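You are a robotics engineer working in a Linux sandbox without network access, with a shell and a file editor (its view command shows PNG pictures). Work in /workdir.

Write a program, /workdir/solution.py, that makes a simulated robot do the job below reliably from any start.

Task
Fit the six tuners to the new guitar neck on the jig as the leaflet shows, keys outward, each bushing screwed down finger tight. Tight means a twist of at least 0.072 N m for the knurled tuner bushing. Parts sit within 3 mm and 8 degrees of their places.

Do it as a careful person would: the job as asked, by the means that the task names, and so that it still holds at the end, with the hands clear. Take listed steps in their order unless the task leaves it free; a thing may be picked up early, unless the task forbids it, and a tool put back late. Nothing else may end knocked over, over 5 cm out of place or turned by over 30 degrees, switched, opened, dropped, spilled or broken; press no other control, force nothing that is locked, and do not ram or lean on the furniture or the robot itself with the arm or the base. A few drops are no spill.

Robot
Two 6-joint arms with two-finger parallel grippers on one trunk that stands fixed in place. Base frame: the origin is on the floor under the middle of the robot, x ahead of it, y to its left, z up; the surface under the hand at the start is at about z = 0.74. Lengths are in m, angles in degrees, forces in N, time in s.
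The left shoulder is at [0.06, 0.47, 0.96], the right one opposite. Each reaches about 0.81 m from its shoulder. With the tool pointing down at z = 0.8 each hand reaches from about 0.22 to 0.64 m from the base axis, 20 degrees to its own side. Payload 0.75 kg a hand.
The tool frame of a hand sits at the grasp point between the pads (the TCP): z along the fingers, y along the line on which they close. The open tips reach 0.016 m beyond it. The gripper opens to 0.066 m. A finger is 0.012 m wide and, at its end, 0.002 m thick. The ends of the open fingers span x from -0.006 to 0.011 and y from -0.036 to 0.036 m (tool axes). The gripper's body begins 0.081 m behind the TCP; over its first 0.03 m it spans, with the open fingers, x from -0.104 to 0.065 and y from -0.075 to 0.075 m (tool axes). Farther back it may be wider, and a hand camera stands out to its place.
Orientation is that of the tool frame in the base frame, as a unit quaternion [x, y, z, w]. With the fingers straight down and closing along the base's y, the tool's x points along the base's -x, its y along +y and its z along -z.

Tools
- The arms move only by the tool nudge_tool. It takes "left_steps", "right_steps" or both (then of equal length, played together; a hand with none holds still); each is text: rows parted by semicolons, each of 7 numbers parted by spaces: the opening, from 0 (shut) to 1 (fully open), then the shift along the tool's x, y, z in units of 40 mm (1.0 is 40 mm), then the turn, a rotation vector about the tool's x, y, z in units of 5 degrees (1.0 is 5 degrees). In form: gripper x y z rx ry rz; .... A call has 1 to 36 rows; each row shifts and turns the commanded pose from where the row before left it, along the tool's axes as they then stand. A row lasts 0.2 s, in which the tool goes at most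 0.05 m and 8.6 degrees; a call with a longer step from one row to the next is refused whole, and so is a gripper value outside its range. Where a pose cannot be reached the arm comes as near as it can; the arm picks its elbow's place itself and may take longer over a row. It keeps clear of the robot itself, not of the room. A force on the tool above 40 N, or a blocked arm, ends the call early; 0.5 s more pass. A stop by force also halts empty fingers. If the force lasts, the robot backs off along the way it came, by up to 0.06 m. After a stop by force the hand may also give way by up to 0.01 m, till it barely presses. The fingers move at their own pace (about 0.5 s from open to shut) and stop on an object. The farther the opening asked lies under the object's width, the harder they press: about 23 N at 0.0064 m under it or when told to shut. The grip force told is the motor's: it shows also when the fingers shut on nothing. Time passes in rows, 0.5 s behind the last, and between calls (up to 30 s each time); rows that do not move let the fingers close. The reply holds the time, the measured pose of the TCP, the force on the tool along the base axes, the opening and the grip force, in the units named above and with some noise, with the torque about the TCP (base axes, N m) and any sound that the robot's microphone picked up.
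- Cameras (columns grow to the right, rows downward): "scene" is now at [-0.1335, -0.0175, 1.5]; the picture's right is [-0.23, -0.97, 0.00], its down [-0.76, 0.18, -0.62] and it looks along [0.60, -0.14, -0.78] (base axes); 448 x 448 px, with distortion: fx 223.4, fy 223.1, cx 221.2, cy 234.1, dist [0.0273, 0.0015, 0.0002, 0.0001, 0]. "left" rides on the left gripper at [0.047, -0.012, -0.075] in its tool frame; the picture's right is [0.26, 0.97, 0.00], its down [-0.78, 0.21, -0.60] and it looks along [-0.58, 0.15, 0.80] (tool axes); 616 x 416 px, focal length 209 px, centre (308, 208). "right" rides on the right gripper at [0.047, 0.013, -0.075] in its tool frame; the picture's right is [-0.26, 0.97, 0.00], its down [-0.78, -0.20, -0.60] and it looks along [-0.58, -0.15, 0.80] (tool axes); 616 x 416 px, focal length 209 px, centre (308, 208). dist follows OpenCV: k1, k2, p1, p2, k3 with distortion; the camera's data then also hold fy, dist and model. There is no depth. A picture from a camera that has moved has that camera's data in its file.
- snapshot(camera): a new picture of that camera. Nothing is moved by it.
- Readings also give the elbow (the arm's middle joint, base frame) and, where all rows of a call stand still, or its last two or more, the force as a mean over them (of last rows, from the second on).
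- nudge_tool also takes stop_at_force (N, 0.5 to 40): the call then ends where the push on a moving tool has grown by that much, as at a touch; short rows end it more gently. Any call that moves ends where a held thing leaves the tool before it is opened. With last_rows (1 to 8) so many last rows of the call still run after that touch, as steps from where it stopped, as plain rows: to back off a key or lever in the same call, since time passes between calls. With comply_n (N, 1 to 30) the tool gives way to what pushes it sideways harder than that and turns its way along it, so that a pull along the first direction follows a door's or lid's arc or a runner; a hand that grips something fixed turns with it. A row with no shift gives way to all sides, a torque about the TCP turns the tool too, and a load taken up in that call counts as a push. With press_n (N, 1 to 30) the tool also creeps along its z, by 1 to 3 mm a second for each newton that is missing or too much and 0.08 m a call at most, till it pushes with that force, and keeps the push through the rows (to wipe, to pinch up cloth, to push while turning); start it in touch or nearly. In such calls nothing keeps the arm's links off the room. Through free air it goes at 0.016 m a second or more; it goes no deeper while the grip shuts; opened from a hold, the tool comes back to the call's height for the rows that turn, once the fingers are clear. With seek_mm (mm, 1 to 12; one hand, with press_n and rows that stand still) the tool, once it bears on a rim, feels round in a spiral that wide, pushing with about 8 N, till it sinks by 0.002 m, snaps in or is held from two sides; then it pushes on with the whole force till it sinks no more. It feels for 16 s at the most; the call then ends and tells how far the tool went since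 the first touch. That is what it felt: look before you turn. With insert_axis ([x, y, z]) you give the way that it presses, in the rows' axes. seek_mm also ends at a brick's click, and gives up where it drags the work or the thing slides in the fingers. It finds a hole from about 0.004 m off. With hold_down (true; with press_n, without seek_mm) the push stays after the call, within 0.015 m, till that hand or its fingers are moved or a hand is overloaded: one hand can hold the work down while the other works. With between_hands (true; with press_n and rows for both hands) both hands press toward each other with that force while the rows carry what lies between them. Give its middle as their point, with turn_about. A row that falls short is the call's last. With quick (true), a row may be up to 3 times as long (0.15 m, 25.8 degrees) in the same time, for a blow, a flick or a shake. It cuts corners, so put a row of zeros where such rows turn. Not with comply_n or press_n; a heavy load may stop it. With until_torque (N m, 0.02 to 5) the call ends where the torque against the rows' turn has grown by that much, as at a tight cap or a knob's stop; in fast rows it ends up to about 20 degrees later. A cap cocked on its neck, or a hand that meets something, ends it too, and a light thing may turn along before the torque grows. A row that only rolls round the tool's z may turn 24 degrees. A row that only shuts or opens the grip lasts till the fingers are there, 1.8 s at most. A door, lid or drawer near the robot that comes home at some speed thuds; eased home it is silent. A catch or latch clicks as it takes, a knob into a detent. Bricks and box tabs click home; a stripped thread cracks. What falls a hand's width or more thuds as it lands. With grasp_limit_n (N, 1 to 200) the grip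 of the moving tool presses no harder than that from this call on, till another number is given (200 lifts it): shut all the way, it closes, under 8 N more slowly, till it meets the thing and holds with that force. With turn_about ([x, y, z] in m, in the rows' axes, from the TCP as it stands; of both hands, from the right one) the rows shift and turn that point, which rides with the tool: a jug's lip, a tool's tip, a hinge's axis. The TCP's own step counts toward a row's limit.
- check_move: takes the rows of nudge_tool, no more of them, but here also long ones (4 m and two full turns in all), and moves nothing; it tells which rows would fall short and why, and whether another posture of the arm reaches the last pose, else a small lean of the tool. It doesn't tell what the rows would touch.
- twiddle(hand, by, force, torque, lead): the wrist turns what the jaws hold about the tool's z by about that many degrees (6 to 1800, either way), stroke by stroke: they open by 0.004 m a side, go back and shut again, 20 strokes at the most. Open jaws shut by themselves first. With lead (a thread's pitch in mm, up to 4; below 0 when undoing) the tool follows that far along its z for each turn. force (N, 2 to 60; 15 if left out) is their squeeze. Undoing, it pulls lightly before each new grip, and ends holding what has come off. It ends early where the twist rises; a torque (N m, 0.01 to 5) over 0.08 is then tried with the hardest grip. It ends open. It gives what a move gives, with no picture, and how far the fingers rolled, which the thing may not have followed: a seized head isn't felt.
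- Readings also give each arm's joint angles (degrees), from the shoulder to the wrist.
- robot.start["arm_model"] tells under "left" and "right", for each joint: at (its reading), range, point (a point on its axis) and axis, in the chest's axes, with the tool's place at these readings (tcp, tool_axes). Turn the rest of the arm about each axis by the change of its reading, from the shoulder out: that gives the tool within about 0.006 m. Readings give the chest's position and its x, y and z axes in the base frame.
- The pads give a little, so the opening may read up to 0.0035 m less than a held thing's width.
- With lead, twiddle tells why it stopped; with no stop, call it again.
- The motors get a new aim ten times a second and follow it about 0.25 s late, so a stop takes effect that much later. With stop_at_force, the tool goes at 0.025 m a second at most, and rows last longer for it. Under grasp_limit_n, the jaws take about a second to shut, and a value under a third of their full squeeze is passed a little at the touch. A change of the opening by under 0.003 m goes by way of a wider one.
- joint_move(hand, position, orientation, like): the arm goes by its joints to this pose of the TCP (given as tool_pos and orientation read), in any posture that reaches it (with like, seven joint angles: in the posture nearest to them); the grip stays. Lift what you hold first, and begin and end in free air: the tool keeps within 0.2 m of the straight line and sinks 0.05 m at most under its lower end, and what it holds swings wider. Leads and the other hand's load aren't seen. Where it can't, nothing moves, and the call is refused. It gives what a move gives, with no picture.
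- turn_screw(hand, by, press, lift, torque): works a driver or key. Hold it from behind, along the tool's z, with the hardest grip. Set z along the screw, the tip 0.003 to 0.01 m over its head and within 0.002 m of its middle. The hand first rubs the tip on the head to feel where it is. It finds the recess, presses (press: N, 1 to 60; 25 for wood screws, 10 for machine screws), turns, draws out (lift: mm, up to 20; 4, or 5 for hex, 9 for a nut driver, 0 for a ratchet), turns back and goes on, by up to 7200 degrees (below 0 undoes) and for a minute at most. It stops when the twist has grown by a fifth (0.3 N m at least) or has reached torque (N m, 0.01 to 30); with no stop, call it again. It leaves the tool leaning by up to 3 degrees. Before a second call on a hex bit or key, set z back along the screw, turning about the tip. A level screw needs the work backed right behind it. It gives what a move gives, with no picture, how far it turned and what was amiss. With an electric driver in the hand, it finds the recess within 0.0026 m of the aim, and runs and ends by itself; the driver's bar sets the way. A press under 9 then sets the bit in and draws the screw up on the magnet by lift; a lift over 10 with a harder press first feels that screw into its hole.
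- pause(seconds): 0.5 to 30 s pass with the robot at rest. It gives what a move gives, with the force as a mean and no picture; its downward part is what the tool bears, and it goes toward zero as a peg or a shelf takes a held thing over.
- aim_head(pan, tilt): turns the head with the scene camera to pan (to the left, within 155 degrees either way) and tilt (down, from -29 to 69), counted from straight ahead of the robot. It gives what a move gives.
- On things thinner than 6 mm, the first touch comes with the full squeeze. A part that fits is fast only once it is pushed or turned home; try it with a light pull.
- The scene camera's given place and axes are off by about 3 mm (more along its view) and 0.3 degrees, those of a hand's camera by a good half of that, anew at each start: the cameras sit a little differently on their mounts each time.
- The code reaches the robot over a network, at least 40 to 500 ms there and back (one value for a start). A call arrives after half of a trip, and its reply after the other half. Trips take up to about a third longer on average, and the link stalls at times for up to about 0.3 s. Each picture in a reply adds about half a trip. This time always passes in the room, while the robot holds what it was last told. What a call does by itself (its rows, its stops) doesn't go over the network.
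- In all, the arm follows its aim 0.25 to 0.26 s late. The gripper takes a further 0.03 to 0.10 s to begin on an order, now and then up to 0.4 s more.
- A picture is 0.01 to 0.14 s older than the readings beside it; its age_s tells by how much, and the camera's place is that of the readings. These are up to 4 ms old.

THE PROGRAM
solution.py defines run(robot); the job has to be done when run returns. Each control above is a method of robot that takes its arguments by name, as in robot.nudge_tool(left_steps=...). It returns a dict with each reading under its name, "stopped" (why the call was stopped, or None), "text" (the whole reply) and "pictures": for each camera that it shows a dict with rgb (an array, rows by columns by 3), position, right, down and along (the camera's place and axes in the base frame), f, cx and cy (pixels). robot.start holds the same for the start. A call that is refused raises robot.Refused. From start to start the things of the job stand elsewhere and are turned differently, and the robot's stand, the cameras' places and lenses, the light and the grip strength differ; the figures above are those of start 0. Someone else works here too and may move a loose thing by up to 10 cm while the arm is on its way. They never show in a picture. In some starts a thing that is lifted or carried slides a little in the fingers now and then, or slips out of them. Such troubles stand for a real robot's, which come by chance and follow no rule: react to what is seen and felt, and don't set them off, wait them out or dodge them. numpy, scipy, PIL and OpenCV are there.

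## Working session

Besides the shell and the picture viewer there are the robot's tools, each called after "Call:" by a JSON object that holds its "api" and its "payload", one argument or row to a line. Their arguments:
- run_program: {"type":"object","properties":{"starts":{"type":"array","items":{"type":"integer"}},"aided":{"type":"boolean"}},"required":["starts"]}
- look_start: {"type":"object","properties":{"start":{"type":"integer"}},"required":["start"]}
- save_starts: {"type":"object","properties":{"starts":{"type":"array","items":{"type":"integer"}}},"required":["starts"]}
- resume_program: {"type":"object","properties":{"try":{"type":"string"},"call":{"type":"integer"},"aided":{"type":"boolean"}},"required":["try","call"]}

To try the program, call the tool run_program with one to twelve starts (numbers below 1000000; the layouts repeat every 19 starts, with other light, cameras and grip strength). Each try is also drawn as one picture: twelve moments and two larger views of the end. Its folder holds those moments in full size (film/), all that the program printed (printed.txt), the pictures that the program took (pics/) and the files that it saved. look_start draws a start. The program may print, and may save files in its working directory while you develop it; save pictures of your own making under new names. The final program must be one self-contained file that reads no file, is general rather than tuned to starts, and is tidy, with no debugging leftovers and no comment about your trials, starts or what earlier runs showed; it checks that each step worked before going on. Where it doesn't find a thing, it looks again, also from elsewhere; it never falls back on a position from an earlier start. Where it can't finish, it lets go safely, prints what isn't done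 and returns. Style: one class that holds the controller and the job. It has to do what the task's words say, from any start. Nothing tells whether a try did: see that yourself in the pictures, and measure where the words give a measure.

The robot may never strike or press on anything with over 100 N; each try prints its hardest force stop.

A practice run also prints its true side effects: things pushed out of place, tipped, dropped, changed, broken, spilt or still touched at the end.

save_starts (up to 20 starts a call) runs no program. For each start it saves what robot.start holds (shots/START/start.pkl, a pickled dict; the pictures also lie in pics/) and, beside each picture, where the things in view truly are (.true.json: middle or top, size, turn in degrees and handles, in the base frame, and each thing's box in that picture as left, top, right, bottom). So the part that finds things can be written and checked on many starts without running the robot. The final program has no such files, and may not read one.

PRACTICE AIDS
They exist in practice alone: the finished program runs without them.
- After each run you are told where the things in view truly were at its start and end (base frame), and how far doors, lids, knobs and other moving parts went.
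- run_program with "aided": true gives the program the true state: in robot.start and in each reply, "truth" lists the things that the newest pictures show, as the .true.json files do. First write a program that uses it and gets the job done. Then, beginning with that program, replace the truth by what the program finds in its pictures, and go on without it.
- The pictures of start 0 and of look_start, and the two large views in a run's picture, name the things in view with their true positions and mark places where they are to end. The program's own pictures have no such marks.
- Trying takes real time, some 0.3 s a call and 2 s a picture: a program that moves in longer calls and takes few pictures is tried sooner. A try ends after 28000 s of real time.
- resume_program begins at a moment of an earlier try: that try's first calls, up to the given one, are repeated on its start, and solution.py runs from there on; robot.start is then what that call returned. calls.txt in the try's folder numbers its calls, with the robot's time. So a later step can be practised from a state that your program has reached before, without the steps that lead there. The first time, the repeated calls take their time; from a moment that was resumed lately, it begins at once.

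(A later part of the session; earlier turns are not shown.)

Call:
{"api": "run_program", "payload": {
  "starts": [57,61,63,64,65,66,67,69,70,72,73,74],
  "aided": true
}}

```text
start 57: the program ran to its end; ended at 834 s after 382 calls; force stops 0; side effects: none; picture: runs/022_start57/film.png
truly, at the start (base frame, m): machine head tuner middle [0.49, 0.169, 0.772], turned 178.0 degrees; machine head tuner middle [0.64, 0.23, 0.76], turned -125.0 degrees; machine head tuner middle [0.295, -0.042, 0.76], turned 162.0 degrees; machine head tuner middle [0.413, 0.078, 0.772], turned -175.0 degrees; machine head tuner middle [0.469, -0.096, 0.76], turned -177.0 degrees; machine head tuner middle [0.305, 0.087, 0.76], turned -148.0 degrees; new guitar neck middle [0.391, -0.297, 0.781], turned -91.0 degrees; knurled tuner bushing middle [0.34, 0.263, 0.747], turned 8.0 degrees; knurled tuner bushing middle [0.391, 0.304, 0.748], turned -148.0 degrees; knurled tuner bushing middle [0.435, 0.238, 0.76], turned -23.0 degrees; knurled tuner bushing middle [0.319, 0.179, 0.748], turned -39.0 degrees; knurled tuner bushing middle [0.502, 0.285, 0.748], turned -179.0 degrees; knurled tuner bushing middle [0.449, 0.177, 0.76], turned 36.0 degrees; tuner board middle [0.475, 0.165, 0.749], turned -90.0 degrees; neck board middle [0.391, -0.319, 0.756], turned -91.0 degrees; tuner jig middle [0.545, -0.275, 0.759], turned -90.0 degrees
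truly, at the end (base frame, m): machine head tuner middle [0.49, 0.169, 0.772], turned 178.0 degrees; machine head tuner middle [0.583, -0.017, 0.781], turned -90.0 degrees; machine head tuner middle [0.508, -0.101, 0.781], turned 86.0 degrees; machine head tuner middle [0.413, 0.078, 0.772], turned -175.0 degrees; machine head tuner middle [0.469, -0.096, 0.76], turned -177.0 degrees; machine head tuner middle [0.305, 0.087, 0.76], turned -148.0 degrees; new guitar neck middle [0.545, -0.287, 0.781], turned -90.0 degrees; knurled tuner bushing middle [0.569, -0.017, 0.789], turned 126.0 degrees; knurled tuner bushing middle [0.391, 0.304, 0.748], turned -148.0 degrees; knurled tuner bushing middle [0.521, -0.101, 0.786], turned -56.0 degrees; tuner jig middle [0.545, -0.274, 0.759], turned -90.0 degrees; neck board middle [0.391, -0.319, 0.756], turned -91.0 degrees; tuner leaflet middle [0.787, -0.171, 0.873], turned -87.0 degrees; tuner board middle [0.475, 0.165, 0.749], turned -90.0 degrees; red harness lead middle [0.799, 0.18, 0.742]

start 61: the simulator could not run this start; take another

start 63: the program ran to its end; ended at 769 s after 443 calls; force stops 0; side effects: none; picture: runs/022_start63/film.png
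truly, at the start (base frame, m): machine head tuner middle [0.374, 0.324, 0.76], turned 166.0 degrees; machine head tuner middle [0.468, 0.16, 0.772], turned -30.0 degrees; machine head tuner middle [0.658, 0.132, 0.772], turned -159.0 degrees; machine head tuner middle [0.659, 0.325, 0.76], turned -96.0 degrees; machine head tuner middle [0.648, 0.188, 0.772], turned 78.0 degrees; machine head tuner middle [0.44, 0.327, 0.76], turned 89.0 degrees; new guitar neck middle [0.428, -0.266, 0.781], turned -83.0 degrees; knurled tuner bushing middle [0.625, 0.246, 0.76], turned 78.0 degrees; knurled tuner bushing middle [0.532, 0.296, 0.76], turned -159.0 degrees; knurled tuner bushing middle [0.573, 0.239, 0.76], turned -60.0 degrees; knurled tuner bushing middle [0.484, 0.363, 0.748], turned 63.0 degrees; knurled tuner bushing middle [0.355, 0.238, 0.748], turned 2.0 degrees; knurled tuner bushing middle [0.359, 0.273, 0.747], turned -19.0 degrees; neck board middle [0.431, -0.288, 0.756], turned -83.0 degrees; tuner board middle [0.525, 0.215, 0.749], turned -90.0 degrees; tuner jig middle [0.595, -0.225, 0.759], turned -90.0 degrees
truly, at the end (base frame, m): machine head tuner middle [0.374, 0.324, 0.76], turned 166.0 degrees; machine head tuner middle [0.468, 0.16, 0.772], turned -30.0 degrees; machine head tuner middle [0.658, 0.132, 0.772], turned -159.0 degrees; machine head tuner middle [0.633, 0.032, 0.781], turned -90.0 degrees; machine head tuner middle [0.558, -0.052, 0.781], turned 88.0 degrees; machine head tuner middle [0.44, 0.327, 0.76], turned 89.0 degrees; new guitar neck middle [0.596, -0.238, 0.781], turned -90.0 degrees; knurled tuner bushing middle [0.571, -0.053, 0.786], turned -20.0 degrees; knurled tuner bushing middle [0.619, 0.032, 0.789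], turned 61.0 degrees; tuner jig middle [0.595, -0.225, 0.759], turned -90.0 degrees; tuner leaflet middle [0.839, -0.073, 0.873], turned -96.0 degrees; tuner board middle [0.525, 0.215, 0.749], turned -90.0 degrees; neck board middle [0.431, -0.288, 0.756], turned -83.0 degrees; red mini plug middle [0.774, 0.212, 0.745], turned 90.0 degrees; red harness lead middle [0.849, 0.23, 0.742]

start 64: the simulator could not run this start; take another

start 65: the program ran to its end; ended at 898 s after 443 calls; force stops 0; side effects: none; picture: runs/022_start65/film.png
truly, at the start (base frame, m): machine head tuner middle [0.618, 0.237, 0.767], turned 77.0 degrees; machine head tuner middle [0.539, 0.238, 0.772], turned 64.0 degrees; machine head tuner middle [0.639, 0.072, 0.76], turned -107.0 degrees; machine head tuner middle [0.345, 0.306, 0.76], turned -167.0 degrees; machine head tuner middle [0.433, 0.321, 0.76], turned -27.0 degrees; machine head tuner middle [0.319, 0.207, 0.764], turned 47.0 degrees; new guitar neck middle [0.392, -0.309, 0.781], turned -92.0 degrees; knurled tuner bushing middle [0.391, 0.121, 0.76], turned -2.0 degrees; knurled tuner bushing middle [0.522, 0.147, 0.76], turned -178.0 degrees; knurled tuner bushing middle [0.359, 0.043, 0.747], turned -9.0 degrees; knurled tuner bushing middle [0.461, 0.205, 0.76], turned -115.0 degrees; knurled tuner bushing middle [0.486, 0.108, 0.76], turned 35.0 degrees; knurled tuner bushing middle [0.308, 0.096, 0.748], turned 137.0 degrees; neck board middle [0.391, -0.331, 0.756], turned -92.0 degrees; tuner jig middle [0.545, -0.275, 0.759], turned -90.0 degrees; tuner board middle [0.475, 0.165, 0.749], turned -90.0 degrees
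truly, at the end (base frame, m): machine head tuner middle [0.506, -0.101, 0.781], turned 86.0 degrees; machine head tuner middle [0.539, 0.238, 0.772], turned 64.0 degrees; machine head tuner middle [0.639, 0.072, 0.76], turned -107.0 degrees; machine head tuner middle [0.345, 0.306, 0.76], turned -167.0 degrees; machine head tuner middle [0.433, 0.321, 0.76], turned -27.0 degrees; machine head tuner middle [0.581, -0.018, 0.781], turned -90.0 degrees; new guitar neck middle [0.544, -0.288, 0.781], turned -90.0 degrees; knurled tuner bushing middle [0.52, -0.102, 0.786], turned -74.0 degrees; knurled tuner bushing middle [0.522, 0.147, 0.76], turned -178.0 degrees; knurled tuner bushing middle [0.606, 0.036, 0.747], turned 122.0 degrees; knurled tuner bushing middle [0.394, 0.189, 0.76], turned -112.0 degrees; knurled tuner bushing middle [0.486, 0.108, 0.76], turned 35.0 degrees; knurled tuner bushing middle [0.568, -0.018, 0.789], turned 144.0 degrees; tuner jig middle [0.544, -0.275, 0.759], turned -90.0 degrees; tuner leaflet middle [0.747, -0.187, 0.873], turned -97.0 degrees; neck board middle [0.391, -0.331, 0.756], turned -92.0 degrees
Mishap: a bushing does not sit in its place.

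start 66: the simulator could not run this start; take another

start 67: the program ran to its end; ended at 980 s after 466 calls; force stops 0; side effects: none; picture: runs/022_start67/film.png
truly, at the start (base frame, m): machine head tuner middle [0.591, 0.231, 0.76], turned -140.0 degrees; machine head tuner middle [0.394, 0.253, 0.76], turned 4.0 degrees; machine head tuner middle [0.534, 0.159, 0.772], turned -100.0 degrees; machine head tuner middle [0.309, 0.071, 0.76], turned -137.0 degrees; machine head tuner middle [0.639, 0.029, 0.76], turned 22.0 degrees; machine head tuner middle [0.465, 0.223, 0.765], turned -137.0 degrees; new guitar neck middle [0.385, -0.373, 0.781], turned -89.0 degrees; knurled tuner bushing middle [0.435, 0.121, 0.76], turned -77.0 degrees; knurled tuner bushing middle [0.329, 0.195, 0.747], turned 89.0 degrees; knurled tuner bushing middle [0.291, 0.121, 0.748], turned -75.0 degrees; knurled tuner bushing middle [0.466, -0.091, 0.748], turned -35.0 degrees; knurled tuner bushing middle [0.293, -0.082, 0.748], turned 47.0 degrees; neck board middle [0.385, -0.395, 0.756], turned -89.0 degrees; tuner jig middle [0.545, -0.325, 0.759], turned -90.0 degrees; tuner board middle [0.475, 0.115, 0.749], turned -90.0 degrees
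truly, at the end (base frame, m): machine head tuner middle [0.591, 0.231, 0.76], turned -140.0 degrees; machine head tuner middle [0.394, 0.253, 0.76], turned 4.0 degrees; machine head tuner middle [0.534, 0.159, 0.772], turned -100.0 degrees; machine head tuner middle [0.509, -0.151, 0.781], turned 89.0 degrees; machine head tuner middle [0.639, 0.029, 0.76], turned 22.0 degrees; machine head tuner middle [0.583, -0.067, 0.781], turned -90.0 degrees; new guitar neck middle [0.546, -0.337, 0.781], turned -90.0 degrees; knurled tuner bushing middle [0.315, -0.01, 0.748], turned 89.0 degrees; knurled tuner bushing middle [0.291, 0.121, 0.748], turned -75.0 degrees; knurled tuner bushing middle [0.57, -0.067, 0.789], turned -13.0 degrees; knurled tuner bushing middle [0.522, -0.151, 0.786], turned -21.0 degrees; tuner jig middle [0.545, -0.324, 0.759], turned -90.0 degrees; tuner leaflet middle [0.786, -0.242, 0.873], turned -71.0 degrees; tuner board middle [0.475, 0.115, 0.749], turned -90.0 degrees; neck board middle [0.385, -0.395, 0.756], turned -89.0 degrees; red mini plug middle [0.724, 0.112, 0.745], turned 90.0 degrees
Mishap: the way is blocked.
Mishap: the way is blocked.
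Mishap: the way is blocked.
Mishap: the way is blocked.
Mishap: the way is blocked.
Mishap: the way is blocked.
Mishap: the way is blocked.
Mishap: the way is blocked.

start 69: the program ran to its end; ended at 891 s after 419 calls; force stops 0; side effects: none; picture: runs/022_start69/film.png
truly, at the start (base frame, m): machine head tuner middle [0.461, 0.264, 0.772], turned 93.0 degrees; machine head tuner middle [0.325, 0.404, 0.76], turned -50.0 degrees; machine head tuner middle [0.476, 0.341, 0.772], turned -73.0 degrees; machine head tuner middle [0.641, 0.331, 0.76], turned -124.0 degrees; machine head tuner middle [0.34, 0.196, 0.772], turned 42.0 degrees; machine head tuner middle [0.545, 0.294, 0.772], turned 118.0 degrees; new guitar neck middle [0.386, -0.186, 0.781], turned -91.0 degrees; knurled tuner bushing middle [0.513, 0.224, 0.76], turned -102.0 degrees; knurled tuner bushing middle [0.606, 0.378, 0.748], turned 156.0 degrees; knurled tuner bushing middle [0.462, -0.011, 0.748], turned -81.0 degrees; knurled tuner bushing middle [0.348, 0.383, 0.747], turned -104.0 degrees; knurled tuner bushing middle [0.405, 0.392, 0.748], turned 117.0 degrees; knurled tuner bushing middle [0.296, -0.016, 0.748], turned 7.0 degrees; tuner board middle [0.475, 0.265, 0.749], turned -90.0 degrees; neck board middle [0.385, -0.208, 0.756], turned -91.0 degrees; tuner jig middle [0.545, -0.175, 0.759], turned -90.0 degrees
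truly, at the end (base frame, m): machine head tuner middle [0.461, 0.264, 0.772], turned 93.0 degrees; machine head tuner middle [0.325, 0.404, 0.76], turned -50.0 degrees; machine head tuner middle [0.476, 0.341, 0.772], turned -73.0 degrees; machine head tuner middle [0.578, 0.081, 0.781], turned -89.0 degrees; machine head tuner middle [0.504, -0.003, 0.781], turned 88.0 degrees; new guitar neck middle [0.544, -0.189, 0.781], turned -89.0 degrees; knurled tuner bushing middle [0.518, -0.003, 0.786], turned 129.0 degrees; knurled tuner bushing middle [0.565, 0.081, 0.789], turned -49.0 degrees; tuner jig middle [0.543, -0.176, 0.759], turned -90.0 degrees; tuner leaflet middle [0.746, -0.028, 0.873], turned -95.0 degrees; neck board middle [0.385, -0.208, 0.756], turned -91.0 degrees; tuner board middle [0.475, 0.265, 0.749], turned -90.0 degrees; red mini plug middle [0.724, 0.262, 0.745], turned 90.0 degrees; red mini plug middle [0.724, 0.298, 0.745], turned 90.0 degrees; red mini plug middle [0.724, 0.332, 0.745], turned 90.0 degrees; red harness lead middle [0.799, 0.28, 0.742]

start 70: the simulator could not run this start; take another

start 72: the program ran to its end; ended at 915 s after 446 calls; force stops 0; side effects: none; picture: runs/022_start72/film.png
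truly, at the start (base frame, m): machine head tuner middle [0.42, 0.294, 0.747], turned -72.0 degrees; machine head tuner middle [0.634, 0.102, 0.76], turned 13.0 degrees; machine head tuner middle [0.347, 0.2, 0.772], turned -24.0 degrees; machine head tuner middle [0.557, 0.187, 0.772], turned 96.0 degrees; machine head tuner middle [0.639, 0.178, 0.76], turned -103.0 degrees; machine head tuner middle [0.537, 0.056, 0.763], turned 87.0 degrees; new guitar neck middle [0.393, -0.353, 0.781], turned -93.0 degrees; knurled tuner bushing middle [0.467, 0.266, 0.747], turned -179.0 degrees; knurled tuner bushing middle [0.375, 0.078, 0.76], turned -141.0 degrees; knurled tuner bushing middle [0.41, 0.061, 0.748], turned 55.0 degrees; knurled tuner bushing middle [0.31, 0.082, 0.748], turned 16.0 degrees; neck board middle [0.392, -0.375, 0.756], turned -93.0 degrees; tuner jig middle [0.545, -0.275, 0.759], turned -90.0 degrees; tuner board middle [0.475, 0.165, 0.749], turned -90.0 degrees
truly, at the end (base frame, m): machine head tuner middle [0.569, -0.021, 0.781], turned -88.0 degrees; machine head tuner middle [0.634, 0.102, 0.76], turned 13.0 degrees; machine head tuner middle [0.347, 0.2, 0.772], turned -24.0 degrees; machine head tuner middle [0.557, 0.187, 0.772], turned 96.0 degrees; machine head tuner middle [0.639, 0.178, 0.76], turned -103.0 degrees; machine head tuner middle [0.497, -0.106, 0.781], turned 88.0 degrees; new guitar neck middle [0.539, -0.292, 0.781], turned -88.0 degrees; knurled tuner bushing middle [0.556, -0.022, 0.789], turned -44.0 degrees; knurled tuner bushing middle [0.51, -0.107, 0.786], turned -32.0 degrees; tuner jig middle [0.539, -0.279, 0.759], turned -88.0 degrees; tuner leaflet middle [0.773, -0.189, 0.873], turned -94.0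 degrees; tuner board middle [0.475, 0.165, 0.749], turned -90.0 degrees; neck board middle [0.392, -0.375, 0.756], turned -93.0 degrees
Mishap: a bushing does not go down.

start 73: the simulator could not run this start; take another

start 74: the simulator could not run this start; take another
```

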